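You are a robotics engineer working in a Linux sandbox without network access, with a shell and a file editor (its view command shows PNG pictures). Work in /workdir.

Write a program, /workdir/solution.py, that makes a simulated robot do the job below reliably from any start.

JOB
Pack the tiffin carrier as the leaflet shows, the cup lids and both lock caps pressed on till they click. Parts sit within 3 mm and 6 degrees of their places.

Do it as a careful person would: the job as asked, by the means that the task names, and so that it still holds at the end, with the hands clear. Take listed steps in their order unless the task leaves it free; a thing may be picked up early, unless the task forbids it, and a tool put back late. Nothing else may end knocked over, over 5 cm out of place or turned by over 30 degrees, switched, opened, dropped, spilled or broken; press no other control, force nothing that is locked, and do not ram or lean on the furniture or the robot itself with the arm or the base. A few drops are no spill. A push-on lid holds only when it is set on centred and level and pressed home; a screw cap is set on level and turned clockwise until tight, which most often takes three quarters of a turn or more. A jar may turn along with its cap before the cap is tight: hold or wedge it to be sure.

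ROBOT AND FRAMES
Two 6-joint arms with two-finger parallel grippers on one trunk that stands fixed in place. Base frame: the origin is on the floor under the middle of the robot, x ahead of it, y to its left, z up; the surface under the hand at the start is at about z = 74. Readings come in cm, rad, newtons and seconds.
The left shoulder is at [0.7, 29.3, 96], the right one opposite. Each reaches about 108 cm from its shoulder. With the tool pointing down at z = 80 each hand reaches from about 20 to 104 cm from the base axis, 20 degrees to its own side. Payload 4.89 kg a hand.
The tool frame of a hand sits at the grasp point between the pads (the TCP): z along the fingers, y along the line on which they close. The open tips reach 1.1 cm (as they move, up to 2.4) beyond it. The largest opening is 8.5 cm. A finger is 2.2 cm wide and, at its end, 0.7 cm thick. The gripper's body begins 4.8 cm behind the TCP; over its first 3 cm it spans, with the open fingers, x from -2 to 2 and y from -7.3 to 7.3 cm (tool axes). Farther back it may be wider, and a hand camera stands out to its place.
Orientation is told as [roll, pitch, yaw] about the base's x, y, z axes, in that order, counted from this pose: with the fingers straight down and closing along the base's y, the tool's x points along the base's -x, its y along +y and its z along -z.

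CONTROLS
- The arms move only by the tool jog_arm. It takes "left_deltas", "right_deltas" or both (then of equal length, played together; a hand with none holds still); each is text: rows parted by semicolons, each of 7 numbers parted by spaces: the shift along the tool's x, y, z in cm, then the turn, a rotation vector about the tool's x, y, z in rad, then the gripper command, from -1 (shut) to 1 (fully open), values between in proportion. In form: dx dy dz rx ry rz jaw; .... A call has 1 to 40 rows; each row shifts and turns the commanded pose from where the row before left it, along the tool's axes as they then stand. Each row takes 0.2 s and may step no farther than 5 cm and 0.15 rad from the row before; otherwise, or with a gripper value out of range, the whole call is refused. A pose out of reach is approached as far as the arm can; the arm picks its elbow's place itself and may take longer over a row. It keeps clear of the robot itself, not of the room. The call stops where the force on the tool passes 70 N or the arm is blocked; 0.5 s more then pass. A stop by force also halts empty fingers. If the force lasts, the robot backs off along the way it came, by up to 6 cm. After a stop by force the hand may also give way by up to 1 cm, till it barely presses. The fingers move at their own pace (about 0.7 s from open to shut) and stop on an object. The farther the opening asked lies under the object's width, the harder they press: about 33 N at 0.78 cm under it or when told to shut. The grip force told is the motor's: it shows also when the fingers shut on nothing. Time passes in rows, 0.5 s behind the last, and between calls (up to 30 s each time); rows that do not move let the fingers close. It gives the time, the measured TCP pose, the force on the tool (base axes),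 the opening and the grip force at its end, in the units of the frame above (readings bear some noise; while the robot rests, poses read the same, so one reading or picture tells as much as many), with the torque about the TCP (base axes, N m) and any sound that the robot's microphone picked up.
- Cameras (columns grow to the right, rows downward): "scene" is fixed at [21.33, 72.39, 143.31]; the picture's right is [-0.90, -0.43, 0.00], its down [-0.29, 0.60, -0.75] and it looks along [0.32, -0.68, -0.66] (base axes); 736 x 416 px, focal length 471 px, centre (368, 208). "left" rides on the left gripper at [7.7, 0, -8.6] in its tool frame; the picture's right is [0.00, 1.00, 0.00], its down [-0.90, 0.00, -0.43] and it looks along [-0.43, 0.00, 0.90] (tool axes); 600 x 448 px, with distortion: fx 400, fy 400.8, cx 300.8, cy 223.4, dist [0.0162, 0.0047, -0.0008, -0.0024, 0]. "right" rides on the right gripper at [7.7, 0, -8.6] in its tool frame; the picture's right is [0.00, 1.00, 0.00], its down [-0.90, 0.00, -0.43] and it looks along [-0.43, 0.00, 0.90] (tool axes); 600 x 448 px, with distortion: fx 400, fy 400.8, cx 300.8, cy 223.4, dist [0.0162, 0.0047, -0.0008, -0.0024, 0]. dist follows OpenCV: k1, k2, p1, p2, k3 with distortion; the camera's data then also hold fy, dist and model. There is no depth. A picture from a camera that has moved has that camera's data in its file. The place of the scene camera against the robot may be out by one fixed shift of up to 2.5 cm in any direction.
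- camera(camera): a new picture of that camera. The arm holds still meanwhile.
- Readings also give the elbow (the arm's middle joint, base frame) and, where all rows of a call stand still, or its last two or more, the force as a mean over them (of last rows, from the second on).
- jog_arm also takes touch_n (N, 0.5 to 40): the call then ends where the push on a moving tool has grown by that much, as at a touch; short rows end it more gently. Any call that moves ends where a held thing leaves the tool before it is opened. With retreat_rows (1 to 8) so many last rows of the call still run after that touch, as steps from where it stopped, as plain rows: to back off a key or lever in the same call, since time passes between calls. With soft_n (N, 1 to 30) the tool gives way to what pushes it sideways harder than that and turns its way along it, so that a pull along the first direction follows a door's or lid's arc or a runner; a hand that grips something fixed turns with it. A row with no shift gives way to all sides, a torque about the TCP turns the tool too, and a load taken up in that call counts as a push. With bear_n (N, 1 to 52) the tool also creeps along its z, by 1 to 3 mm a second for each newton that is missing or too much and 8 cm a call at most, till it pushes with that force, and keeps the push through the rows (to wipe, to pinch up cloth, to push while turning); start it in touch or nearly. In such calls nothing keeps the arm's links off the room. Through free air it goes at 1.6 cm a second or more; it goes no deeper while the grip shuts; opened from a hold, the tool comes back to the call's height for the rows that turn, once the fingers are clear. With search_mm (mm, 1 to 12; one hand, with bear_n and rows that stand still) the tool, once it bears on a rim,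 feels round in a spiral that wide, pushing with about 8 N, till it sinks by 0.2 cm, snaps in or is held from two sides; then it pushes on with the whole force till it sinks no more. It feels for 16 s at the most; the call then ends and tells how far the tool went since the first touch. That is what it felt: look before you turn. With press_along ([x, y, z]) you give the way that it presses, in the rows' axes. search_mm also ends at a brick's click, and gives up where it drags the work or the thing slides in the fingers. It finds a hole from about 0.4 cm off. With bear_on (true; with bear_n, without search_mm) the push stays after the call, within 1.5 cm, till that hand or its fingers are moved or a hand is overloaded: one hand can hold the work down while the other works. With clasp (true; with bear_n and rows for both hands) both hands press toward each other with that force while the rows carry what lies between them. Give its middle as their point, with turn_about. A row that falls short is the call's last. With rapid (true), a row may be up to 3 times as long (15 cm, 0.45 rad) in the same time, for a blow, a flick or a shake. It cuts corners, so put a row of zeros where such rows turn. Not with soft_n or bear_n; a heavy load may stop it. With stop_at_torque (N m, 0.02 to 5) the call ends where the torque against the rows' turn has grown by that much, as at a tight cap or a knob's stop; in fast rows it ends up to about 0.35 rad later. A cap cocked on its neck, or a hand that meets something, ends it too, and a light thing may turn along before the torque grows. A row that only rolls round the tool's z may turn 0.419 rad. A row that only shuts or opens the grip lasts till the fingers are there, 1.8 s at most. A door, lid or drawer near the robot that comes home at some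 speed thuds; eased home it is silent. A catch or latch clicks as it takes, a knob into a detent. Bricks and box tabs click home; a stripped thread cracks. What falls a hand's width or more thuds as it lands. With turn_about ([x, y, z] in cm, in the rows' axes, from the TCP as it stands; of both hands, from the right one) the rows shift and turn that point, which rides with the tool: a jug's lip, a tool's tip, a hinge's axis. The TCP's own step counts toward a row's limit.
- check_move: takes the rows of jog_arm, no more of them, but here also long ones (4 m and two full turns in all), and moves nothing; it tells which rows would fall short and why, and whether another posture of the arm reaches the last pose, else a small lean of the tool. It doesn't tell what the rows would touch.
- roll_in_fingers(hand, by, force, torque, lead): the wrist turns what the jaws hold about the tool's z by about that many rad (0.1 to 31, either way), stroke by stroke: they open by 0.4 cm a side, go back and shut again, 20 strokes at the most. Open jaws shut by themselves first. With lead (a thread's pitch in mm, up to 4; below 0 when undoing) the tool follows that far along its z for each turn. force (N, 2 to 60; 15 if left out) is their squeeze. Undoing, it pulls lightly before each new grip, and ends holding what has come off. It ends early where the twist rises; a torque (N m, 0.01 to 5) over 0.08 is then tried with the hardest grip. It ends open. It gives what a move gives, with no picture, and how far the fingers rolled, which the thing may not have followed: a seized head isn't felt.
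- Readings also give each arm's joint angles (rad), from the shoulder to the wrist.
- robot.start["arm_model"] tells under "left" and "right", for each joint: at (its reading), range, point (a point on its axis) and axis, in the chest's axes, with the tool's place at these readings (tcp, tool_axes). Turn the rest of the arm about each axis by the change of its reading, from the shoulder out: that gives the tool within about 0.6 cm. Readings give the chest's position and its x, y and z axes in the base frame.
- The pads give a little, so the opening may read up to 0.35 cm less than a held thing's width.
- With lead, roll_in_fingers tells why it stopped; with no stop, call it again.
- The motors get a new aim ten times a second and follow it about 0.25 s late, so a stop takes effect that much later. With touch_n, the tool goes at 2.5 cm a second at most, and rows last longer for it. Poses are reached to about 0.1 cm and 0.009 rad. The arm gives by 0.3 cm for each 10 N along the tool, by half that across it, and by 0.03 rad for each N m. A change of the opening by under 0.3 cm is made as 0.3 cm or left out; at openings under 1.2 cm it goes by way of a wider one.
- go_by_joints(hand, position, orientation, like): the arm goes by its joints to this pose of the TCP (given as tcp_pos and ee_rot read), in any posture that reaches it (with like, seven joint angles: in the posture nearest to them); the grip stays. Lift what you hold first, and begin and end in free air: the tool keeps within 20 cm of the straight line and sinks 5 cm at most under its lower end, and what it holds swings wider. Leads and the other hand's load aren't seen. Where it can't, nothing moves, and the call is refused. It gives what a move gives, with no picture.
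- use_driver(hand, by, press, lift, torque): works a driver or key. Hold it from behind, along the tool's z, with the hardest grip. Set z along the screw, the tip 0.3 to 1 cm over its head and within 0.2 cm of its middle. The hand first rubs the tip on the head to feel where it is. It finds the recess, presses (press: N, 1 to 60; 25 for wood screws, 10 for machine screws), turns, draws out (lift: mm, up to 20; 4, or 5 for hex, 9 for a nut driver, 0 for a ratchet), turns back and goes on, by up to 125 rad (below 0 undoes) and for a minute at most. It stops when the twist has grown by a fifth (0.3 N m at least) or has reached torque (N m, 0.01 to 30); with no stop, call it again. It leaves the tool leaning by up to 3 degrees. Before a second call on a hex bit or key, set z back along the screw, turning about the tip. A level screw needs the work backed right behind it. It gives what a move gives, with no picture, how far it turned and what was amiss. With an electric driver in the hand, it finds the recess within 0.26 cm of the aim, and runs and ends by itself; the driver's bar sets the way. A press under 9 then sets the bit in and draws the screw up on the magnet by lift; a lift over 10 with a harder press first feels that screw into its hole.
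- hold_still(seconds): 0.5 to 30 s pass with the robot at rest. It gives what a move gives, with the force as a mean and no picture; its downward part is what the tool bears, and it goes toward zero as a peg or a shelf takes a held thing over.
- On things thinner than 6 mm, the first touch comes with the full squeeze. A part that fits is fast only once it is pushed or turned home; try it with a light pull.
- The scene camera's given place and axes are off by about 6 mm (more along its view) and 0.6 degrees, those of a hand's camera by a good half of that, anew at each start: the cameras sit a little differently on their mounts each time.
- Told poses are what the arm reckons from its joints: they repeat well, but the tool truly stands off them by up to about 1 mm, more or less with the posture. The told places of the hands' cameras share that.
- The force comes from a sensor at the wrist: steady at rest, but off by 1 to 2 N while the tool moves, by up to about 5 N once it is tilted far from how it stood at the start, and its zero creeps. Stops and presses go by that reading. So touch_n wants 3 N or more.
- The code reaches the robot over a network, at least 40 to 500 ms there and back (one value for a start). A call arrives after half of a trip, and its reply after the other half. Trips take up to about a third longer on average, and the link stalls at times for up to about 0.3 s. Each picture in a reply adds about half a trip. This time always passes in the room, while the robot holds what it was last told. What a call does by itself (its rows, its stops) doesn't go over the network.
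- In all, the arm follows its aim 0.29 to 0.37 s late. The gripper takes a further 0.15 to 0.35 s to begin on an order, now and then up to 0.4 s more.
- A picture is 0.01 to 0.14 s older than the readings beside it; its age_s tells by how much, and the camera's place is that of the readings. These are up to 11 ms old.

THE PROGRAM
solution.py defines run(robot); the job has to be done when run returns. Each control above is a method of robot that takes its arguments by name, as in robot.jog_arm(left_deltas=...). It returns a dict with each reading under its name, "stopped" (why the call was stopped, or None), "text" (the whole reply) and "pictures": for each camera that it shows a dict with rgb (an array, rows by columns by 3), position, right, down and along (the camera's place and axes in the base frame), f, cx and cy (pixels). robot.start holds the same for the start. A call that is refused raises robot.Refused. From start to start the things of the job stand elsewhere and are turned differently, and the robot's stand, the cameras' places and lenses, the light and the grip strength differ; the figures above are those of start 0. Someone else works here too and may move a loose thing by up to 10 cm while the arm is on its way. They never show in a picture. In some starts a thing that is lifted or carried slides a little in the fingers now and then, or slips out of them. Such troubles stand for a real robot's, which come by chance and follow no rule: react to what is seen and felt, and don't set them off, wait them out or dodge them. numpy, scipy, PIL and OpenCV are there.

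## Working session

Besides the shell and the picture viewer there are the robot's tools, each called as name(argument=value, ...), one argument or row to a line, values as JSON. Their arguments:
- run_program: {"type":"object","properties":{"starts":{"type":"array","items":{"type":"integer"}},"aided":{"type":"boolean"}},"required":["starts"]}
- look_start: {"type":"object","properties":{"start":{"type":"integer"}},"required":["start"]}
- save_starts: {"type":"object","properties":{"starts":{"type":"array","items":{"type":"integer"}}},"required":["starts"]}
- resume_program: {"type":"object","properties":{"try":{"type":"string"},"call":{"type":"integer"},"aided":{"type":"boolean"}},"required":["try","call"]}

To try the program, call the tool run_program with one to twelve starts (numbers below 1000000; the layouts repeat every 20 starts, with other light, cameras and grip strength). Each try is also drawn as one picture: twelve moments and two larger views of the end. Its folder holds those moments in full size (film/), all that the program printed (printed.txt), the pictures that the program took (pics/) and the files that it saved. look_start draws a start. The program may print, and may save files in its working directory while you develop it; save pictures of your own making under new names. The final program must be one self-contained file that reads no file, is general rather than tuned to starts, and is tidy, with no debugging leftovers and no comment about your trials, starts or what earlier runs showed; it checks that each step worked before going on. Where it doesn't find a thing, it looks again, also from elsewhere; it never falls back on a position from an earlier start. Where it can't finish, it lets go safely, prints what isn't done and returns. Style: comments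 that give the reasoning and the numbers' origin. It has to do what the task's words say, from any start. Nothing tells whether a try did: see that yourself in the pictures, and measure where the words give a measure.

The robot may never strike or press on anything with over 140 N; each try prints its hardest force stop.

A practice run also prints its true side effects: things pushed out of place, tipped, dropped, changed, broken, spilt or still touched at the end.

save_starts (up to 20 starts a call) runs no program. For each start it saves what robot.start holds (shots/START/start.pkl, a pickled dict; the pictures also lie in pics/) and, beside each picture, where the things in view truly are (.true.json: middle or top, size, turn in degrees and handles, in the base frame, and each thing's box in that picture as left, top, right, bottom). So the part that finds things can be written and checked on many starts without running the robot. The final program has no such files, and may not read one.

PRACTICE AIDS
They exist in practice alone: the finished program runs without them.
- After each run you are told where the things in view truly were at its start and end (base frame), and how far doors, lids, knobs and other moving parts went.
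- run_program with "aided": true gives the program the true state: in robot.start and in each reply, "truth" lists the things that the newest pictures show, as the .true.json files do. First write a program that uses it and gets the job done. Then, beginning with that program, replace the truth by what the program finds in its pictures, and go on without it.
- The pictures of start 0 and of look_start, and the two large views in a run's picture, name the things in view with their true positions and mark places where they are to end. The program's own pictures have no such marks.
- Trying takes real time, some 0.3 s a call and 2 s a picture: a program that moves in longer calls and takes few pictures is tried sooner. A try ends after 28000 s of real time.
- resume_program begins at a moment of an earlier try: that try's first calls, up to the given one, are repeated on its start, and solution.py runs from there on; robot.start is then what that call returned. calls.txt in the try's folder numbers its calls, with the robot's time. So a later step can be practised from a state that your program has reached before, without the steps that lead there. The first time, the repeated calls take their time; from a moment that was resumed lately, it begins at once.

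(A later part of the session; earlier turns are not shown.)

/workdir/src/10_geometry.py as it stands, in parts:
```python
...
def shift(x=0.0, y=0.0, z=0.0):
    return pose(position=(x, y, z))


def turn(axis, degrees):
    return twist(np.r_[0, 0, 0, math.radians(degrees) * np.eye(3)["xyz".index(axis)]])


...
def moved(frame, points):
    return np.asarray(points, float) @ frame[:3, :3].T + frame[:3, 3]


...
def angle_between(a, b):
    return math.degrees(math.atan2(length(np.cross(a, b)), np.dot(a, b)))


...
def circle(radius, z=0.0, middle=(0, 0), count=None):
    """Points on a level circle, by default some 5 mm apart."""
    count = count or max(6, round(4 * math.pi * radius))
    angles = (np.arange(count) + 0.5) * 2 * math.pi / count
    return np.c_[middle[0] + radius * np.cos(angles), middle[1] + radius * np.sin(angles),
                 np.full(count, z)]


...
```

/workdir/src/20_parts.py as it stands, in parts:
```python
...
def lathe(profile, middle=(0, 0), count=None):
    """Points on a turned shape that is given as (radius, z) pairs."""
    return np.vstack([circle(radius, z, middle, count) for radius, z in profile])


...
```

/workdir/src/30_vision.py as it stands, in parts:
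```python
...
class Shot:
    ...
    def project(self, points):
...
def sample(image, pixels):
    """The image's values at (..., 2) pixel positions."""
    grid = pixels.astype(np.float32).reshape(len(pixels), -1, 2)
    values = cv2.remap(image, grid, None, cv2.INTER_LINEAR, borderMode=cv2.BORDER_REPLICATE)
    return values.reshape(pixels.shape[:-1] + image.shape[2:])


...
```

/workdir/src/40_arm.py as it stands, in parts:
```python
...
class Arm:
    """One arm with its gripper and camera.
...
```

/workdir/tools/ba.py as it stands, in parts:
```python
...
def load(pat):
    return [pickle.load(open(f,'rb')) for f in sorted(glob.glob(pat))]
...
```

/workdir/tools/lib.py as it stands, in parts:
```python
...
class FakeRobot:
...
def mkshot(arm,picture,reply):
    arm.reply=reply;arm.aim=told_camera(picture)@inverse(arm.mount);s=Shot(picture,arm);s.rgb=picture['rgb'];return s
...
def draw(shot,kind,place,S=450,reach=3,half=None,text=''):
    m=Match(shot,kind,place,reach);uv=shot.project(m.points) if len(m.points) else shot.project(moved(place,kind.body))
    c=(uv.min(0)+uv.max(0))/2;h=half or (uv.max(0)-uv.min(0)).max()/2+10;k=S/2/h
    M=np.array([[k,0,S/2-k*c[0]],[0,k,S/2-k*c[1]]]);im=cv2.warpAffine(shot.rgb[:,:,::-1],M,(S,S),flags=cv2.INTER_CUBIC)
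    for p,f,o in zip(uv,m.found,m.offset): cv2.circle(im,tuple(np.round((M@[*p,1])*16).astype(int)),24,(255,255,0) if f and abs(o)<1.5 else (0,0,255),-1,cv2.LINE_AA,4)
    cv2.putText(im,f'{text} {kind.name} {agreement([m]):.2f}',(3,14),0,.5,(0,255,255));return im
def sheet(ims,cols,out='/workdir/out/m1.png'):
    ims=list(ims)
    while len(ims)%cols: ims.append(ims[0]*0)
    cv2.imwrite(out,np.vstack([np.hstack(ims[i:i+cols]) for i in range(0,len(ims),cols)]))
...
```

```bash
cd /workdir; cat src/50_room.py src/60_bench.py; cat dev/looks.py; cat tools/lib.py
```

```text
# ---------------------------------------------------------------------------- keeping clear

# The hand behind its fingers, as boxes in the tool frame with 4 mm to spare: linkage, base,
# camera, and the plug box opposite the camera.
HAND_BOXES = np.array([(-2, 2, -7.3, 7.3, -11, -4.8), (-3.9, 3.9, -4.2, 4.2, -18, -7.8),
                       (3.5, 9.6, -1.6, 1.6, -13, -7), (-5.9, -3, -1.8, 1.8, -13, -8.8)]) + (-0.4, 0.4) * 3
LINK_RADIUS = 6.0


class Part:
    def __init__(self, kind, place):
        self.kind, self.pose = kind, place
        self.seat = None  # once it is packed: its pose in the carrier's frame

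    @property
    def middle(self):
        return moved(self.pose, self.kind.middle)

    @property
    def shell(self):
        return moved(self.pose, self.kind.shell)


def raised(frame, by):
    return shift(z=by) @ frame


class Room:
    """What one arm has to keep clear of, at one opening and with or without a load."""

    def __init__(self, side, board, things, opening, load=None, hold=None):
        self.side, self.to_board = side, inverse(board.pose)
        self.points = np.vstack([thing.shell for thing in (board, *things)])
        self.tall = self.points[self.points[:, 2] > BOARD + 7]
        self.boxes = np.vstack([finger_boxes(opening), HAND_BOXES])
        corners = np.vstack([box_corners(box) for box in self.boxes])
        self.corners = np.vstack([corners, corners * (1, -1, 1)])
        self.hold = hold
        if load is not None:
            self.load_box = np.c_[load.kind.shell.min(0), load.kind.shell.max(0)]
            self.load_box[2, 0] = 0
            self.corners = np.vstack([self.corners, moved(hold, load.kind.body[::3])])

    def gap(self, tool, links):
        """The least distance from hand, load, wrist and forearm to anything; below 0 they overlap."""
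        corners = moved(tool, self.corners)
        over_board = (abs(moved(self.to_board, corners)[:, :2]) < np.divide(Board.size, 2)).all(1)
        gaps = [3.0, (corners[:, 2] - np.where(over_board, BOARD, TABLE)).min(), links[:, 2].min() - LINK_RADIUS - BOARD]
        near = self.points[((self.points > corners.min(0) - 3) & (self.points < corners.max(0) + 3)).all(1)]
        if len(near):
            local = moved(inverse(tool), near).T
            local[1] = abs(local[1])  # the hand is the same on both sides
            gaps.append(np.maximum(self.boxes.T[0::2, :, None] - local[:, None],
                                   local[:, None] - self.boxes.T[1::2, :, None]).max(0).min())
            if self.hold is not None:
                local = moved(inverse(tool @ self.hold), near)
                gaps.append(np.maximum(self.load_box[:, 0] - local, local - self.load_box[:, 1]).max(1).min())
        tall = self.tall[self.tall[:, 2] > links[:, 2].min() - LINK_RADIUS - 3]
        if len(tall):
            gaps.append(length(tall[:, None] - links, axis=2).min() - LINK_RADIUS)
        return min(gaps)

    def gaps(self, tools):
        return np.array([self.gap(tool, links) for tool, links in zip(tools, posture(self.side, tools)[3])])

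    def strain(self, tool, rise):
        """The cost of coming straight down to a pose from `rise` above it; infinite where that can't be."""
        column = np.array([raised(tool, by) for by in np.linspace(0, rise, 2 + int(rise / 2))])
        if tool[2, 2] > -0.35 or not reachable(self.side, column).all():
            return math.inf
        span, roll, _, links = posture(self.side, column)
        gap = math.inf
        for step, step_links in zip(column, links):
            gap = min(gap, self.gap(step, step_links))
            if gap < 0.03:
                return math.inf
        return 6 * max(0, 0.5 - gap) + max(0, span.max() - 77) / 2 + abs(roll[0]) / 4

    def lifted(self, tool, height):
        """The pose at no less than this height, drawn in toward the shoulder as far as the reach demands."""
        tool = raised(tool, max(0, height - tool[2, 3]))
        for _ in range(30):
            span, _, bearing, _ = posture(self.side, tool[None])
            if span[0] < 80.6:
                break
            tool = shift(-math.cos(bearing[0]), -math.sin(bearing[0])) @ tool
        return tool

    def route(self, start, goal):
        """Waypoints up, over and down: the best trade between a short way and a wide berth, or None."""
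        floor = min(0, *self.gaps(np.array([start, goal]))) - 0.05
        lowest = max(start[2, 3], goal[2, 3])
        if gap_between(start, goal) > 6:
            # Over the height of all loose things, since any of them may have been moved unseen.
            lowest = max(lowest, *(BOARD + 9.5 + tool[2, 3] - moved(tool, self.corners)[:, 2].min()
                                   for tool in (start, goal)))
        routes = [[goal]] if min(start[2, 3], goal[2, 3]) >= lowest - 3 or gap_between(start, goal) <= 6 else []
        for height in np.arange(lowest, max(lowest + 1, 114), 3.5):
            routes.append([self.lifted(start, height), self.lifted(goal, height), goal])
        best, best_cost = None, math.inf
        for waypoints in routes:
            tools = np.vstack([glide(self.side, a, b, 1.5) for a, b in zip([start] + waypoints, waypoints)])
            if len(tools) >= best_cost or not reachable(self.side, tools[len(tools) > 3 and 3:]).all():
                continue
            gaps = self.gaps(tools)
            cost = len(tools) + 10 * (np.maximum(0, 2 - gaps) ** 2).sum()
            if gaps.min() > floor and cost < best_cost:
                best, best_cost = waypoints, cost
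        return best

# ---------------------------------------------------------------------------- knowing where things are

class Carrier(Kind):
    """The frame with all that is packed so far, as one model made of what shows on top."""

    name, height, distance = "carrier", 0.0, 29

    def __init__(self, packed):
        self.top = [part for part in packed if part.kind.threaded or part.kind is FRAME][-1]
        tier = ([None] + [part for part in packed if part.kind in TIERS])[-1]
        lid = [part for part in packed if part.kind in (COVER, HANDLE)]
        self.whole = lid or [self.top]
        self.pieces = np.zeros((0, 7))
        if lid or self.top is not packed[-1]:  # the tier's floor, or its rim too, is covered
            self.whole = lid
            self.pieces = self.seated(tier, Tier.eyes if lid else np.vstack([Tier.rim, Tier.eyes]))
        self.height = 2 * moved(self.top.seat, self.top.kind.middle)[2]

    @staticmethod
    def seated(part, edges):
        return np.c_[moved(part.seat, edges[:, :3]), edges[:, 3:6] @ part.seat[:3, :3].T, edges[:, 6]]

    def edges(self, eye):
        return np.vstack([self.pieces] + [self.seated(part, part.kind.edges(moved(inverse(part.seat), eye)))
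                                          for part in self.whole])


def levelled(kind, place):
    """The same pose with the part resting flat."""
    middle = moved(place, kind.middle)
    return upright(middle - kind.middle, yaw_of(place))


class Bench:
    """The two arms and the map of the work place, and all the ways of looking that keep it true."""

    def __init__(self, robot):
        self.robot = robot
        self.arms = [Arm(robot, side) for side in ("left", "right")]
        self.board = Part(Board(), upright((70, 0, TABLE)))  # a stand-in until the first survey
        self.leaflet = []
        self.parts, self.packed = [], []
        self.carrier_seen_by = None

    def loose(self, kind):
        return [part for part in self.parts if part.kind is kind and part.seat is None]

    def room(self, arm, opening=None, without=None, loaded=True):
        load = arm.load if loaded else None
        things = [part for part in self.parts + self.leaflet if part not in (without, arm.load)]
        return Room(arm.side, self.board, things, arm.opening if opening is None else opening,
                    load, arm.hold if load else None)

    # ---- moving about

    def park(self, arm):
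        """Out of the other arm's way, high up in front of the arm's own shoulder."""
        spot = shift(40, 52 if arm.side == "left" else -52, 110) @ DOWN
        if length(arm.aim[:3, 3] - spot[:3, 3]) > 1:
            self.travel(arm, spot, alone=False)

    def travel(self, arm, goal, alone=True):
        if alone:
            for other in self.arms:
                if other is not arm:
                    self.park(other)
        route = self.room(arm).route(arm.aim, goal)
        if route is None:
            raise Setback(f"the {arm.side} hand finds no free way")
        arm.move(*route, step=3.0 if arm.load else 4.5)

    def shoot(self, arm):
        shot = arm.shoot()
        if arm.load:
            shot.hide(moved(shot.tool @ arm.hold, arm.load.kind.body))
        return shot

    def view(self, arm, target, distance, dislike, things=()):
        """Takes a picture from the free viewpoint that is least disliked.

        dislike(direction, tool) is a cost in degrees; the direction points from the target to the eye.
        """
        room = self.room(arm)
        screens = np.vstack([np.zeros((0, 3))] + [thing.shell for thing in things]) - target
        screens = screens[(screens[:, 2] > 0) & (length(screens, axis=1) < distance)]
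        options = []
        for yaw, pitch, extra in itertools.product(range(-180, 180, 20), (-36, -24, -12, 0, 11, 21), (0, 4, 9)):
            tool = arm.viewpoint(target, distance + extra, yaw, pitch)
            direction = unit(moved(tool, arm.mount[:3, 3]) - target)
            in_the_way = (length(np.cross(screens, direction), axis=1) < 2.5).sum()
            swing = math.degrees(length(untwist(inverse(arm.aim) @ tool)[3:]))
            options.append((dislike(direction, tool) + 2 * extra + swing / 12 + min(in_the_way, 40), tool))
        options.sort(key=lambda option: option[0])
        tools = np.array([tool for _, tool in options])
        for tool in tools[reachable(arm.side, tools)]:
            if room.gaps(tool[None])[0] > 1.5 and room.route(arm.aim, tool):
                self.travel(arm, tool)
                return self.shoot(arm)
        raise Setback(f"the {arm.side} hand finds no place to look from")

    def view_twice(self, arm, target, distance, things=(), apart=40):
        """One picture from above and one from aside, which together give height and tilt."""
        first = self.view(arm, target, distance, lambda way, _: angle_between(way, (0, 0, 1)), things)
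        second = self.view(arm, target, distance, lambda way, _: (
            abs(angle_between(way, first.eye - target) - apart) + angle_between(way, (0, 0, 1)) / 4), things)
        return [first, second]

    # ---- the first survey

    def sweep(self, arm, yaw=0):
        """Overlapping pictures, from 46 cm, of the arm's half of the table."""
        sign, shots = 1 if arm.side == "left" else -1, []
        for x, y, pitch in ((60, 2, 12), (60, 26, 12), (60, 50, 12), (82, 50, 0), (82, 26, 0), (82, 2, 0)):
            tool = self.room(arm).lifted(arm.viewpoint((x, sign * y, BOARD), 46, sign * yaw, pitch), 0)
            self.travel(arm, tool)
            shots.append(self.shoot(arm))
        return shots

    def is_taken(self, place, by):
        """True on the leaflet, whose drawings mimic the parts, and where one of these parts stands."""
        for leaflet in self.leaflet:
            behind, aside, _ = moved(inverse(leaflet.pose), place[:3, 3])
            if behind > -2.5 and abs(aside) < 22 + behind:
                return True
        return any(length(part.shell[:, :2] - place[:2, 3], axis=1).min() < 1.0
                   or gap_between(part.pose, place) < min(part.kind.radius, part.kind.distance / 5) for part in by)

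    def map_out(self, shots, kinds):
        contrast, place = find_rectangle(self.board.kind, shots, BOARD, lambda points: np.ones(len(points)))
        if contrast < 0.3:
            raise Setback("the work board was not found")
        self.board.pose = fit(self.board.kind, place, shots, spread(2, 2, 0, 0, 0, 3))[0]

        def just_behind_board(points):
            behind, aside, _ = moved(inverse(self.board.pose), points).T
            return (behind > 16) & (behind < 38) & (abs(aside) < 40)

        contrast, place = find_rectangle(Leaflet(), shots, TABLE, just_behind_board)
        self.leaflet = [Part(Leaflet(), place)] if contrast > 0.25 else []
        self.parts = []
        for kind in kinds:
            found = detect(kind, shots, lambda guess: self.is_taken(guess, self.parts))
            self.parts += [Part(kind, place) for _, place in found[:kind.count]]

    def calibrate(self, arm):
        """Finds how the camera truly sits on the hand, which is some millimetres off what is told.

        A tier is seen from all sides; only the true mount lets one pose of it fit every picture.
        """
        home = np.array([70, 15 if arm.side == "left" else -15, BOARD])
        tiers = sorted((part for part in self.parts if part.kind in TIERS), key=lambda part: length(part.middle - home))
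        for tier in tiers * 2:
            shots, felt = [], []
            for yaw, pitch in ((0, 21), (0, -24), (-80, 0), (-140, 11), (80, 0), (140, 11)):
                wish = arm.viewpoint(tier.middle, 27, yaw, pitch)
                shots.append(self.view(arm, tier.middle, 27, lambda _, tool: 3 * math.degrees(
                    length(untwist(inverse(wish) @ tool)[3:]))))
                felt.append(np.array(arm.reading("tcp_pos")))
            # The told camera and the told TCP differ by the told mount and by one fixed shift.
            turned = np.vstack([np.c_[shot.tool[:3, :3], np.eye(3)] for shot in shots])
            apart = np.concatenate([shot.told[:3, 3] - tcp for shot, tcp in zip(shots, felt)])
            arm.mount[:3, 3] = np.linalg.lstsq(turned, apart, rcond=None)[0][:3]
            start = fit_any_yaw(tier.kind, fit(tier.kind, tier.pose, shots[:1], LEVEL, (30, 15, 8))[0], shots[0], LEVEL)[0]
            place, change = start, np.r_[np.zeros(6), untwist(arm.correction)]
            for reach in (24, 16, 12, 8, 5, 3, 2, 2):
                matches = [Match(shot, tier.kind, place, reach) for shot in shots]
                levers = np.vstack([np.c_[m.levers(start), -m.levers(m.shot.camera)] for m in matches])
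                change += robust_step(matches, levers, reach, np.r_[FREE, spread(0.5, 0.5, 0.5, 0.5, 0.5, 0.5)], change)
                place, arm.correction = start @ twist(change[:6]), twist(change[6:])
            if min(agreement([Match(shot, tier.kind, place, 3)]) for shot in shots) > 0.5:
                return
            arm.correction = np.eye(4)
        raise Setback(f"the {arm.side} camera could not be calibrated")

    def survey(self):
        shots = [shot for arm in self.arms for shot in self.sweep(arm)]
        self.map_out(shots, (*TIERS, FRAME, COVER))
        for arm in self.arms[::-1]:
            self.calibrate(arm)
        self.map_out(shots, (*TIERS, FRAME, COVER, LID, CUP, ROTI, VADAI, HANDLE, CAP))

    # ---- single parts

    def measure(self, part, shots):
        """The pose of a part from close pictures, or None where it isn't there."""
        kind = part.kind
        guesses = [part.pose]
        if kind in (VADAI, CUP, LID):  # a tipped round thing can mislead a fit that starts level
            guesses += [part.pose @ shift(*kind.middle) @ turn("z", way) @ turn("x", 28) @ shift(*-kind.middle)
                        for way in range(0, 360, 90)]
        place, score = best_fit(kind, guesses, shots, FREE, 5, (24, 14, 8, 5, 3, 2))
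        flat, flat_score = fit(kind, levelled(kind, place), shots, spread(1, 1, 1, 0, 0, 10), (5, 3, 2))
        if tilt_of(place) < 2.5 or flat_score > score - 0.03:
            place, score = flat, flat_score
        return place if score > 0.5 else None

    def face_cap(self, arm, cap):
        """Looks at a cap's end and turns its model round where the dark bore is at the other one."""
        axis, others = cap.pose[:3, 0], [part for part in self.parts if part is not cap]
        shot = self.view(arm, cap.middle, 14, lambda way, _: 2 * min(
            angle_between(way, (0, 0, 0.9) + sign * axis) for sign in (-1, 1)), others)
        if np.dot(shot.eye - cap.middle, axis) > 0:
            cap.pose = cap.pose @ turn("z", 180)
        bore, face = (np.median(sample(shot.colours, shot.project(moved(cap.pose @ CAP.lying, circle(r, count=12))))[:, 2])
                      for r in (0.12, 0.62))
        if bore > 0.55 * face:
            cap.pose = cap.pose @ turn("z", 180)
        return shot, bore, face

import pickle,time
LOG=[]
_shoot=Arm.shoot
def _logged(self):
    cam=self.robot.camera;box={}
    class R:
        def camera(_,camera): box['r']=cam(camera=camera);return box['r']
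    real=self.robot;self.robot=R();s=_shoot(self);self.robot=real
    s.record=dict(picture=box['r']['pictures'][self.side],side=self.side,reply={k:v for k,v in self.reply.items() if k not in('pictures','text','truth')},truth=box['r'].get('truth'))
    return s
Arm.shoot=_logged
def run(robot):
    np.set_printoptions(suppress=True,precision=2,linewidth=200)
    b=Bench(robot);t0=time.time();b.survey()
    for a in b.arms: c=untwist(a.correction);print(a.side,c[:3],np.degrees(c[3:]),a.mount[:3,3])
    print('found',len(b.parts),[k.name for k in KINDS if len(b.loose(k))<k.count],'t',robot.hold_still(seconds=.5)['t'],round(time.time()-t0))
    out=dict(arms={a.side:(a.mount,a.correction) for a in b.arms},looks=[],board=b.board.pose,leaflet=[l.pose for l in b.leaflet])
    for part in sorted(b.parts,key=lambda p:-p.pose[1,3]):
        arm=b.arms[0 if part.pose[1,3]>5 else 1];rough=part.pose
        try:
            shots=b.view_twice(arm,part.middle,part.kind.distance,[p for p in b.parts if p is not part])
            P=b.measure(part,shots)
            if P is None: print('LOST',part.kind.name,part.middle)
            else: part.pose=P
            if part.kind is CAP:
                s,bore,face=b.face_cap(arm,part);shots.append(s);print('cap',part.middle,round(yaw_of(part.pose)),round(bore),round(face))
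            out['looks'].append(dict(kind=part.kind.name,rough=rough,pose=P,shots=[s.record for s in shots]))
        except Setback as e: print('SETBACK',part.kind.name,e)
    pickle.dump(out,open('looks.pkl','wb'));print('real',round(time.time()-t0))
import sys,glob,pickle,time,os
import numpy as np, cv2
np.set_printoptions(suppress=True,precision=2,linewidth=200)
for _f in sorted(glob.glob('/workdir/src/*.py')): exec(compile(open(_f).read(),_f,'exec'))
class FakeRobot:
    def __init__(s,n): s.start=pickle.load(open(f'/workdir/shots/{n%20}/start.pkl','rb'))
def mkshot(arm,picture,reply):
    arm.reply=reply;arm.aim=told_camera(picture)@inverse(arm.mount);s=Shot(picture,arm);s.rgb=picture['rgb'];return s
def survey_of(n):
    f=glob.glob(f'/workdir/runs/01[01]_start{n}/survey.pkl')[0];r=FakeRobot(n);arms={h:Arm(r,h) for h in('left','right')}
    return arms,[mkshot(arms[d['side']],d['picture'],d['reply']) for d in pickle.load(open(f,'rb'))]
def draw(shot,kind,place,S=450,reach=3,half=None,text=''):
    m=Match(shot,kind,place,reach);uv=shot.project(m.points) if len(m.points) else shot.project(moved(place,kind.body))
    c=(uv.min(0)+uv.max(0))/2;h=half or (uv.max(0)-uv.min(0)).max()/2+10;k=S/2/h
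    M=np.array([[k,0,S/2-k*c[0]],[0,k,S/2-k*c[1]]]);im=cv2.warpAffine(shot.rgb[:,:,::-1],M,(S,S),flags=cv2.INTER_CUBIC)
    for p,f,o in zip(uv,m.found,m.offset): cv2.circle(im,tuple(np.round((M@[*p,1])*16).astype(int)),24,(255,255,0) if f and abs(o)<1.5 else (0,0,255),-1,cv2.LINE_AA,4)
    cv2.putText(im,f'{text} {kind.name} {agreement([m]):.2f}',(3,14),0,.5,(0,255,255));return im
def sheet(ims,cols,out='/workdir/out/m1.png'):
    ims=list(ims)
    while len(ims)%cols: ims.append(ims[0]*0)
    cv2.imwrite(out,np.vstack([np.hstack(ims[i:i+cols]) for i in range(0,len(ims),cols)]))
TN={'frame':'frame','green tier':'green','cream tier':'cream','pink tier':'pink','dhal cup':'dhal','cup lid':'lid','roti parcel':'roti','vadai':'vadai','cover':'cover','handle':'handle','lock cap':'cap'}
_he=pickle.load(open('/workdir/out/he2.pkl','rb'));_r0=FakeRobot(0);ARMS0={h:Arm(_r0,h) for h in('left','right')}
for _h in ARMS0:
    ARMS0[_h].correction=twist(_he[_h]);ARMS0[_h].mount=pose(Rotation.from_euler('ZXY',[90,-25.52,0],degrees=True).as_matrix(),[7.71,0,-8.58])
def old(f):
    f=glob.glob(f'/workdir/runs/00*_start0/{f}.pkl')[-1];d=pickle.load(open(f,'rb'))
    h=d.get('hand') or ('left' if any(k in f for k in ('cream','green','cups','roti')) else 'right')
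    return mkshot(ARMS0[h],d,d.get('reply') if 'hand' in d else {h+'_gripper_width':8.53})
```

```bash
cd /workdir; cat src/*.py dev/looks.py > solution.py; python -c "import solution"
```

```text
(no output)
```

run_program(
  starts=[0,2,3,5,8,13],
  aided=true,
)

```text
start 0: the program ran to its end; ended at 259 s after 129 calls; force stops 0; side effects: none; picture: runs/012_start0/film.png
truly, at the start (base frame, cm): tiffin frame middle [69.5, -9.5, 84.4], turned -90.0 degrees; green tiffin tier middle [75.8, 35.0, 77.6], turned -22.0 degrees; cream tiffin tier middle [73.5, 9.0, 77.6], turned 0.0 degrees; pink tiffin tier middle [73.5, -28.0, 77.6], turned 0.0 degrees; dhal cup middle [60.5, 30.0, 76.5], turned -90.0 degrees; dhal cup middle [60.5, 21.5, 76.5], turned -90.0 degrees; roti parcel middle [57.5, 7.3, 76.6], turned 105.0 degrees; roti parcel middle [58.1, 43.8, 75.6], turned -123.0 degrees; vadai fritter middle [47.4, -25.7, 75.1], turned -90.0 degrees; vadai fritter middle [48.3, -41.0, 75.6], turned 12.0 degrees; vadai fritter middle [54.8, -25.1, 76.1], turned 36.0 degrees; vadai fritter middle [56.0, -40.7, 76.1], turned 155.0 degrees; tiffin cover middle [74.5, -45.3, 76.6], turned -90.0 degrees; tiffin handle middle [54.5, -9.5, 78.8], turned -90.0 degrees; orange cup lid middle [53.3, 30.0, 75.8], turned -90.0 degrees; orange cup lid middle [53.3, 21.0, 75.8], turned -90.0 degrees
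truly, at the end (base frame, cm): tiffin frame middle [69.5, -9.5, 84.4], turned -90.0 degrees; green tiffin tier middle [75.8, 35.0, 77.6], turned -22.0 degrees; cream tiffin tier middle [73.5, 9.0, 77.6], turned 0.0 degrees; pink tiffin tier middle [73.5, -28.0, 77.6], turned 0.0 degrees; dhal cup middle [60.5, 30.0, 76.5], turned -90.0 degrees; dhal cup middle [69.1, 20.8, 76.5], turned -95.0 degrees; roti parcel middle [57.5, 7.3, 76.6], turned 105.0 degrees; roti parcel middle [58.1, 43.8, 75.6], turned -123.0 degrees; tiffin cover middle [74.5, -45.3, 76.6], turned -90.0 degrees; tiffin handle middle [54.5, -9.5, 78.8], turned -90.0 degrees; orange cup lid middle [53.3, 30.0, 75.8], turned -90.0 degrees; orange cup lid middle [53.3, 21.0, 75.8], turned -90.0 degrees; brass lock cap middle [60.8, -52.5, 75.8], turned 117.0 degrees; brown work board middle [66.5, -9.5, 75.1], turned -90.0 degrees
left [-0.14 -0.08  0.46] [-0.15 -0.11 -0.07] [ 7.69  0.01 -8.53]
right [ 0.12 -0.2   0.22] [-0.19  0.11 -0.12] [ 7.69  0.   -8.58]
found 18 [] t 115.8 140
LOST dhal cup [60.42 21.47 76.46]
cap [ 63.8  -43.31  75.9 ] -89 4 35
cap [ 60.67 -52.5   75.68] 67 36 51
real 310

start 2: the program ran to its end; ended at 269 s after 129 calls; force stops 0; side effects: none; picture: runs/012_start2/film.png
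truly, at the start (base frame, cm): tiffin frame middle [82.5, -7.8, 84.4], turned 173.0 degrees; green tiffin tier middle [90.2, 35.2, 77.5], turned -89.0 degrees; cream tiffin tier middle [88.5, 9.0, 77.6], turned 0.0 degrees; pink tiffin tier middle [88.5, -28.0, 77.6], turned 0.0 degrees; dhal cup middle [76.6, 33.3, 76.5], turned 26.0 degrees; dhal cup middle [77.2, 21.0, 76.5], turned 116.0 degrees; roti parcel middle [66.7, 6.0, 76.6], turned 57.0 degrees; roti parcel middle [75.7, 9.0, 76.6], turned -90.0 degrees; vadai fritter middle [68.0, -25.5, 76.1], turned -90.0 degrees; vadai fritter middle [73.9, -25.8, 76.1], turned 89.0 degrees; vadai fritter middle [96.7, -48.2, 76.1], turned -55.0 degrees; vadai fritter middle [67.9, -49.5, 76.1], turned 77.0 degrees; tiffin cover middle [84.7, -44.4, 76.6], turned 90.0 degrees; tiffin handle middle [69.5, -9.5, 78.8], turned -90.0 degrees; orange cup lid middle [64.3, 39.3, 74.8], turned 166.0 degrees; orange cup lid middle [68.0, 24.0, 75.8], turned 170.0 degrees
truly, at the end (base frame, cm): tiffin frame middle [82.5, -7.8, 84.4], turned 173.0 degrees; green tiffin tier middle [90.2, 35.2, 77.5], turned -89.0 degrees; cream tiffin tier middle [88.5, 9.0, 77.6], turned 0.0 degrees; pink tiffin tier middle [88.5, -28.0, 77.6], turned 0.0 degrees; dhal cup middle [76.6, 33.3, 76.5], turned 26.0 degrees; dhal cup middle [77.2, 21.0, 76.5], turned 116.0 degrees; roti parcel middle [66.7, 6.0, 76.6], turned 57.0 degrees; roti parcel middle [75.7, 9.0, 76.6], turned -90.0 degrees; vadai fritter middle [73.9, -25.8, 76.1], turned 89.0 degrees; vadai fritter middle [96.7, -48.2, 76.1], turned -55.0 degrees; vadai fritter middle [67.9, -49.5, 76.1], turned 77.0 degrees; tiffin cover middle [84.7, -44.4, 76.6], turned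 90.0 degrees; tiffin handle middle [69.5, -9.5, 78.8], turned -90.0 degrees; orange cup lid middle [64.3, 39.3, 74.8], turned 166.0 degrees; orange cup lid middle [68.0, 24.0, 75.8], turned 170.0 degrees; brass lock cap middle [62.1, -37.9, 74.8], turned 163.0 degrees
left [ 0.    0.2  -0.04] [-0.18 -0.18  0.06] [ 7.67  0.02 -8.6 ]
right [-0.15  0.06 -0.28] [-0.22 -0.33 -0.32] [ 7.67  0.01 -8.57]
found 18 [] t 118.7 138
cap [ 62.86 -24.08  74.87] -178 42 45
cap [ 62.06 -38.    74.92] 73 44 49
real 310

start 3: the program ran to its end; ended at 261 s after 130 calls; force stops 0; side effects: none; picture: runs/012_start3/film.png
truly, at the start (base frame, cm): tiffin frame middle [82.7, -12.4, 84.4], turned -10.0 degrees; green tiffin tier middle [83.5, 26.0, 77.6], turned 0.0 degrees; cream tiffin tier middle [83.5, 9.0, 77.6], turned 0.0 degrees; pink tiffin tier middle [84.8, -29.7, 77.6], turned 178.0 degrees; dhal cup middle [79.9, 40.8, 75.5], turned -54.0 degrees; dhal cup middle [70.5, 21.5, 76.5], turned -90.0 degrees; roti parcel middle [60.0, 10.8, 76.6], turned -54.0 degrees; roti parcel middle [69.8, 7.4, 76.6], turned 79.0 degrees; vadai fritter middle [62.1, -43.9, 76.1], turned -31.0 degrees; vadai fritter middle [61.5, -51.5, 76.1], turned 105.0 degrees; vadai fritter middle [70.2, -25.5, 76.1], turned -90.0 degrees; vadai fritter middle [73.4, -41.5, 76.1], turned -154.0 degrees; tiffin cover middle [84.5, -45.3, 76.6], turned -90.0 degrees; tiffin handle middle [64.5, -9.5, 78.8], turned -90.0 degrees; orange cup lid middle [63.3, 30.0, 75.8], turned -90.0 degrees; orange cup lid middle [63.3, 21.0, 75.8], turned -90.0 degrees
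truly, at the end (base frame, cm): tiffin frame middle [82.7, -12.4, 84.4], turned -10.0 degrees; green tiffin tier middle [83.5, 26.0, 77.6], turned 0.0 degrees; cream tiffin tier middle [83.5, 9.0, 77.6], turned 0.0 degrees; pink tiffin tier middle [84.8, -29.7, 77.6], turned 178.0 degrees; dhal cup middle [79.9, 40.8, 75.5], turned -54.0 degrees; dhal cup middle [70.5, 21.5, 76.5], turned -90.0 degrees; roti parcel middle [60.0, 10.8, 76.6], turned -54.0 degrees; roti parcel middle [69.8, 7.4, 76.6], turned 79.0 degrees; vadai fritter middle [62.1, -43.9, 76.1], turned -31.0 degrees; vadai fritter middle [61.5, -51.5, 76.1], turned 105.0 degrees; vadai fritter middle [70.2, -25.5, 76.1], turned -90.0 degrees; vadai fritter middle [73.4, -41.5, 76.1], turned -154.0 degrees; tiffin cover middle [84.5, -45.3, 76.6], turned -90.0 degrees; tiffin handle middle [64.5, -9.5, 78.8], turned -90.0 degrees; orange cup lid middle [63.3, 30.0, 75.8], turned -90.0 degrees; orange cup lid middle [63.3, 21.0, 75.8], turned -90.0 degrees
left [ 0.39 -0.16 -0.09] [-0.06 -0.11  0.02] [ 7.69  0.   -8.58]
right [-0.54 -0.12  0.64] [-0.5   0.2  -0.17] [ 7.68  0.   -8.64]
found 18 [] t 113.9 138
cap [ 70.61 -50.52  75.79] -9 121 36
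cap [ 74.89 -52.19  75.88] -66 53 49
real 311

start 5: the program ran to its end; ended at 286 s after 125 calls; force stops 0; side effects: none; picture: runs/012_start5/film.png
truly, at the start (base frame, cm): tiffin frame middle [70.0, 3.5, 84.4], turned -89.0 degrees; green tiffin tier middle [78.1, 45.7, 77.6], turned -85.0 degrees; cream tiffin tier middle [73.6, 22.1, 77.6], turned 1.0 degrees; pink tiffin tier middle [74.5, -14.9, 77.6], turned 1.0 degrees; dhal cup middle [48.2, 43.5, 76.3], turned -5.0 degrees; dhal cup middle [51.7, 21.1, 76.5], turned 141.0 degrees; roti parcel middle [48.8, 11.2, 76.3], turned 83.0 degrees; roti parcel middle [60.9, 23.1, 76.6], turned -92.0 degrees; vadai fritter middle [53.1, -14.1, 76.1], turned -162.0 degrees; vadai fritter middle [50.9, -28.8, 76.1], turned 103.0 degrees; vadai fritter middle [61.1, -12.7, 76.1], turned -89.0 degrees; vadai fritter middle [61.4, -25.0, 76.1], turned -73.0 degrees; tiffin cover middle [75.9, -32.2, 76.6], turned -89.0 degrees; tiffin handle middle [55.0, 3.1, 78.8], turned -89.0 degrees; orange cup lid middle [65.5, 34.6, 75.8], turned 93.0 degrees; orange cup lid middle [49.8, 31.6, 75.8], turned -168.0 degrees
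truly, at the end (base frame, cm): tiffin frame middle [70.0, 3.5, 84.4], turned -89.0 degrees; green tiffin tier middle [78.1, 45.7, 77.6], turned -85.0 degrees; cream tiffin tier middle [73.6, 22.1, 77.6], turned 1.0 degrees; pink tiffin tier middle [74.5, -14.9, 77.6], turned 1.0 degrees; dhal cup middle [48.2, 43.5, 76.3], turned -5.0 degrees; dhal cup middle [51.7, 21.1, 76.5], turned 141.0 degrees; roti parcel middle [48.8, 11.2, 76.3], turned 83.0 degrees; roti parcel middle [60.9, 23.1, 76.6], turned -92.0 degrees; vadai fritter middle [53.1, -14.1, 76.1], turned -162.0 degrees; vadai fritter middle [50.9, -28.8, 76.1], turned 103.0 degrees; vadai fritter middle [61.1, -12.7, 76.1], turned -89.0 degrees; vadai fritter middle [61.4, -25.0, 76.1], turned -73.0 degrees; tiffin cover middle [75.9, -32.2, 76.6], turned -89.0 degrees; tiffin handle middle [55.0, 3.1, 78.8], turned -89.0 degrees; orange cup lid middle [65.5, 34.6, 75.8], turned 93.0 degrees; orange cup lid middle [49.8, 31.6, 75.8], turned -168.0 degrees
left [-0.26 -0.02  0.21] [ 0.27 -0.28 -0.23] [ 7.68  0.01 -8.56]
right [ 0.1   0.08 -0.34] [-0.2   0.37  0.05] [ 7.68  0.01 -8.57]
found 17 ['dhal cup'] t 130.5 148
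cap [50.19 -5.32 75.72] 109 70 53
cap [ 57.28 -39.19  75.78] 100 62 39
real 326

start 8: the program ran to its end; ended at 265 s after 129 calls; force stops 0; side effects: none; picture: runs/012_start8/film.png
truly, at the start (base frame, cm): tiffin frame middle [79.5, -9.5, 84.4], turned -90.0 degrees; green tiffin tier middle [92.6, 25.9, 77.6], turned 179.0 degrees; cream tiffin tier middle [83.5, 9.0, 77.6], turned 0.0 degrees; pink tiffin tier middle [83.5, -28.0, 77.6], turned 0.0 degrees; dhal cup middle [81.1, 41.9, 75.5], turned -30.0 degrees; dhal cup middle [72.7, 28.2, 76.5], turned 63.0 degrees; roti parcel middle [64.4, 18.3, 76.6], turned -10.0 degrees; roti parcel middle [70.7, 9.0, 76.6], turned -90.0 degrees; vadai fritter middle [58.1, -46.0, 75.6], turned 179.0 degrees; vadai fritter middle [69.9, -40.4, 76.1], turned 149.0 degrees; vadai fritter middle [57.8, -13.3, 75.5], turned 38.0 degrees; vadai fritter middle [70.2, -33.0, 76.1], turned -90.0 degrees; tiffin cover middle [83.1, -46.1, 76.6], turned -162.0 degrees; tiffin handle middle [64.5, -9.5, 78.8], turned -90.0 degrees; orange cup lid middle [61.8, 36.7, 75.3], turned -171.0 degrees; orange cup lid middle [63.3, 26.9, 75.8], turned 180.0 degrees
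truly, at the end (base frame, cm): tiffin frame middle [79.5, -9.5, 84.4], turned -90.0 degrees; green tiffin tier middle [92.6, 25.9, 77.6], turned 179.0 degrees; cream tiffin tier middle [83.5, 9.0, 77.6], turned 0.0 degrees; pink tiffin tier middle [85.5, -25.7, 77.6], turned 0.0 degrees; dhal cup middle [81.1, 41.9, 75.5], turned -30.0 degrees; dhal cup middle [72.7, 28.2, 76.5], turned 63.0 degrees; roti parcel middle [64.4, 18.3, 76.6], turned -10.0 degrees; roti parcel middle [70.7, 9.0, 76.6], turned -90.0 degrees; vadai fritter middle [58.1, -46.0, 75.6], turned 179.0 degrees; vadai fritter middle [69.9, -40.4, 76.1], turned 149.0 degrees; vadai fritter middle [57.8, -13.3, 75.5], turned 38.0 degrees; vadai fritter middle [70.2, -33.0, 76.1], turned -90.0 degrees; tiffin cover middle [83.1, -46.1, 76.6], turned -162.0 degrees; tiffin handle middle [64.5, -9.5, 78.8], turned -90.0 degrees; orange cup lid middle [61.8, 36.7, 75.3], turned -171.0 degrees; orange cup lid middle [63.3, 26.9, 75.8], turned 180.0 degrees
left [-0.    0.49 -0.5 ] [-0.32  0.01  0.06] [ 7.76 -0.02 -8.6 ]
right [ 0.2  -0.16 -0.16] [ 0.06 -0.07 -0.08] [ 7.67 -0.01 -8.59]
found 18 [] t 117.5 140
cap [ 71.3  -49.34  75.91] 106 29 31
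cap [ 60.18 -51.8   75.95] 114 42 45
real 313

start 13: the program ran to its end; ended at 274 s after 129 calls; force stops 0; side effects: none; picture: runs/012_start13/film.png
truly, at the start (base frame, cm): tiffin frame middle [79.5, 5.5, 84.4], turned -90.0 degrees; green tiffin tier middle [83.5, 41.0, 77.6], turned 0.0 degrees; cream tiffin tier middle [83.5, 24.0, 77.6], turned 0.0 degrees; pink tiffin tier middle [83.5, -13.0, 77.6], turned 0.0 degrees; dhal cup middle [70.5, 45.0, 76.5], turned -90.0 degrees; dhal cup middle [71.8, 54.9, 75.5], turned 47.0 degrees; roti parcel middle [57.6, 26.2, 76.1], turned 92.0 degrees; roti parcel middle [70.7, 24.0, 76.6], turned -90.0 degrees; vadai fritter middle [70.1, -22.9, 76.1], turned -86.0 degrees; vadai fritter middle [70.0, -8.1, 76.1], turned 65.0 degrees; vadai fritter middle [58.7, 13.8, 75.7], turned -92.0 degrees; vadai fritter middle [62.0, -24.1, 76.1], turned -74.0 degrees; tiffin cover middle [84.5, -30.3, 76.6], turned -90.0 degrees; tiffin handle middle [64.5, 5.5, 78.8], turned -90.0 degrees; orange cup lid middle [63.2, 51.8, 75.3], turned 97.0 degrees; orange cup lid middle [63.4, 40.5, 75.8], turned 0.0 degrees
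truly, at the end (base frame, cm): tiffin frame middle [79.5, 5.5, 84.4], turned -90.0 degrees; green tiffin tier middle [83.5, 41.0, 77.6], turned 0.0 degrees; cream tiffin tier middle [83.5, 24.0, 77.6], turned 0.0 degrees; pink tiffin tier middle [83.5, -13.0, 77.6], turned 0.0 degrees; dhal cup middle [70.5, 45.0, 76.5], turned -90.0 degrees; dhal cup middle [71.8, 54.9, 75.5], turned 47.0 degrees; roti parcel middle [57.6, 26.2, 76.1], turned 92.0 degrees; roti parcel middle [70.7, 24.0, 76.6], turned -90.0 degrees; vadai fritter middle [70.1, -22.9, 76.1], turned -86.0 degrees; vadai fritter middle [70.0, -8.1, 76.1], turned 65.0 degrees; vadai fritter middle [58.7, 13.8, 75.7], turned -92.0 degrees; vadai fritter middle [62.0, -24.1, 76.1], turned -74.0 degrees; tiffin cover middle [84.5, -30.3, 76.6], turned -90.0 degrees; tiffin handle middle [64.5, 5.5, 78.8], turned -90.0 degrees; orange cup lid middle [63.2, 51.8, 75.3], turned 97.0 degrees; orange cup lid middle [63.4, 40.5, 75.8], turned 0.0 degrees
left [-0.06 -0.02  0.39] [-0.36  0.22 -0.09] [ 7.66 -0.01 -8.64]
right [-0.17  0.61 -0.83] [ 0.01 -0.07  0.02] [ 7.88 -0.01 -8.48]
found 18 [] t 122.9 146
cap [60.29 -3.13 75.88] 2 3 59
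cap [ 72.85 -28.67  75.85] 108 32 38
real 322
```

```bash
cd /workdir; cat >> tools/lib.py <<'EOF'
def looks_of(n,run='012'):
    d=pickle.load(open(glob.glob(f'/workdir/runs/{run}_start{n}/looks.pkl')[0],'rb'));r=FakeRobot(n);arms={h:Arm(r,h) for h in('left','right')}
    for h,(m,c) in d['arms'].items(): arms[h].mount,arms[h].correction=m,c
    K={k.name:k for k in KINDS}
    for l in d['looks']:
        l['kind']=K[l['kind']];l['truth']=[t for s in l['shots'] for t in (s['truth'] or [])];l['shots']=[mkshot(arms[s['side']],s['picture'],s['reply']) for s in l['shots']]
    return d
EOF
cat > tools/t2.py <<'EOF'
exec(open('/workdir/tools/lib.py').read())
ims=[]
for n in (0,2,3,5,8,13):
    d=looks_of(n)
    for l in d['looks']:
        if l['kind'] is CAP:
            for s in l['shots']: ims.append(draw(s,CAP,l['pose'],S=250,text=str(n)))
sheet(ims,6)
print(l['truth'][0])
EOF
python tools/t2.py
```

```text
{'name': 'tiffin frame', 'centre': [79.5, 5.5, 84.4], 'size': [17.6, 14.4, 18.9], 'yaw': -90.0, 'tilt': 0, 'foot_top_z': [75.0, 93.9]}
```

View /workdir/out/m1.png

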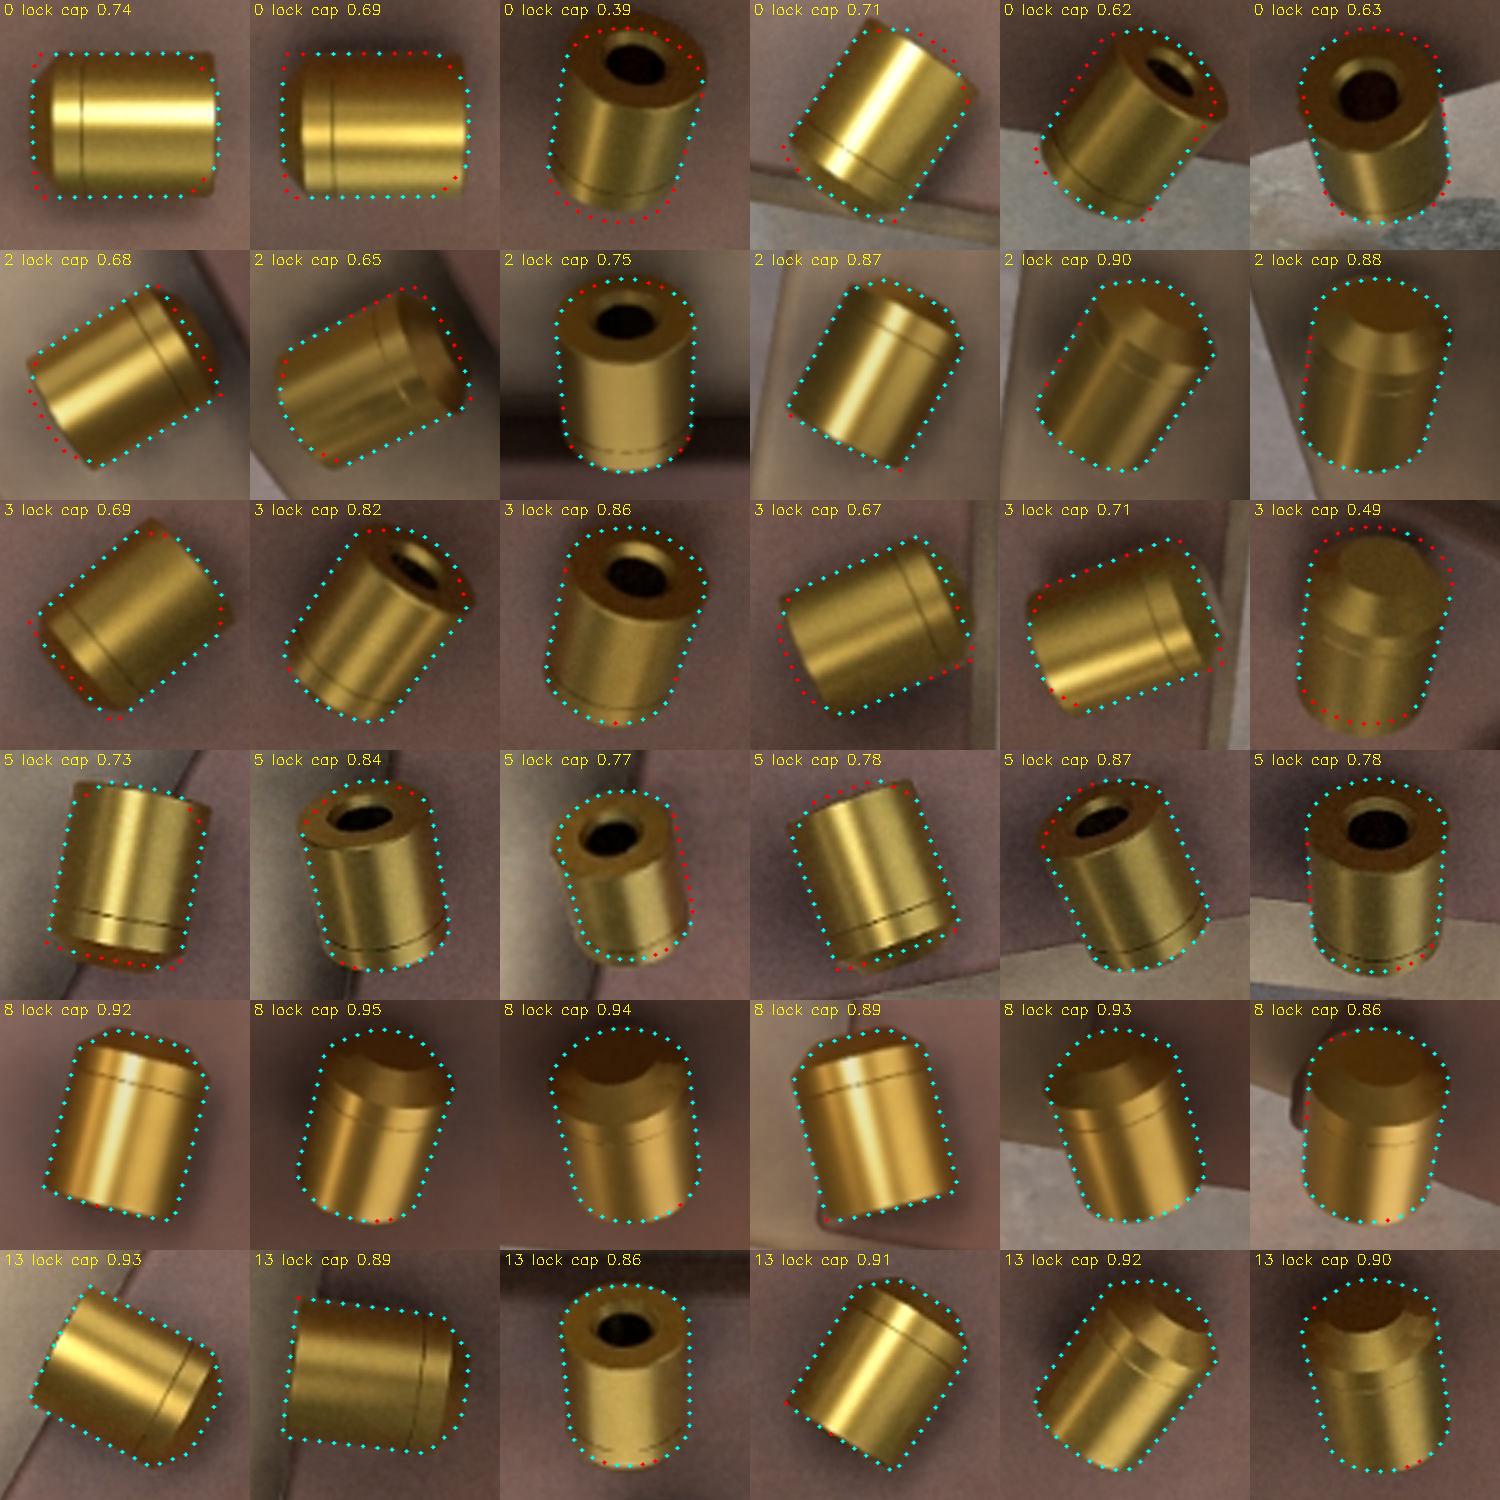

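```bash
cd /workdir; cat > tools/t2.py <<'EOF'
exec(open('/workdir/tools/lib.py').read())
ims=[]
for n in (0,2,3,5,8,13):
    d=looks_of(n)
    for l in d['looks']:
        if l['kind'] is CAP:
            S=l['shots'];P=l['pose'];res=[]
            for flip in (0,180):
                G=P@turn('z',flip)
                g=[G@shift(x=dx) for dx in (0,)]
                Q,s=fit(CAP,G,S,FREE,(14,8,5,3,2));Q2,s2=fit(CAP,G,S[:2],FREE,(14,8,5,3,2))
                facing=np.dot(S[2].eye-Q[:3,3],Q[:3,0])<0
                res.append((s,Q,facing,s2))
            Q=[r for r in res if r[2]][0][1]
            br=lambda pts: sample(S[2].colours,S[2].project(moved(Q@CAP.lying,pts)))[:,2]
            inner=br(lathe([(r,0) for r in (.08,.16,.24)],count=12));outer=br(circle(.62,count=24))
            best=max(res,key=lambda r:r[0])
            print(n,[f'{r[0]:.2f}/{r[3]:.2f} {r[2]}' for r in res],'dark',round(np.percentile(inner,25)),round(np.median(outer)),'mid',moved(best[1],CAP.middle),'tilt',round(angle_between(best[1][:3,0],(0,0,1))-90,1))
            for s in S: ims.append(draw(s,CAP,best[1],S=200,text=str(n)))
sheet(ims,6)
EOF
python tools/t2.py
```

```text
0 ['0.69/0.72 False', '0.89/0.90 True'] dark 3 36 mid [ 63.79 -43.4   75.91] tilt -2.9
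0 ['0.67/0.68 False', '0.58/0.79 True'] dark 8 39 mid [ 60.68 -52.52  75.72] tilt 4.1
2 ['0.71/0.50 False', '0.84/0.87 True'] dark 2 44 mid [ 63.08 -24.03  74.96] tilt -4.9
2 ['0.88/0.89 False', '0.47/0.42 True'] dark 44 48 mid [ 62.06 -38.01  74.91] tilt 0.1
3 ['0.79/0.80 False', '0.65/0.74 True'] dark 5 36 mid [ 70.62 -50.52  75.79] tilt -1.4
3 ['0.57/0.69 True', '0.86/0.80 False'] dark 53 53 mid [ 74.97 -52.35  75.9 ] tilt 0.0
5 ['0.81/0.82 False', '0.77/0.91 True'] dark 2 66 mid [50.16 -5.3  75.8 ] tilt -4.4
5 ['0.83/0.82 False', '0.90/0.92 True'] dark 3 39 mid [ 57.31 -39.36  75.98] tilt -1.5
8 ['0.94/0.95 False', '0.75/0.53 True'] dark 28 30 mid [ 71.29 -49.33  75.92] tilt -1.7
8 ['0.90/0.92 False', '0.69/0.41 True'] dark 42 44 mid [ 60.17 -51.79  75.98] tilt -2.5
13 ['0.89/0.91 True', '0.67/0.71 False'] dark 2 59 mid [60.29 -3.14 75.91] tilt -0.8
13 ['0.92/0.93 False', '0.76/0.68 True'] dark 31 40 mid [ 72.85 -28.66  75.87] tilt -2.1
```

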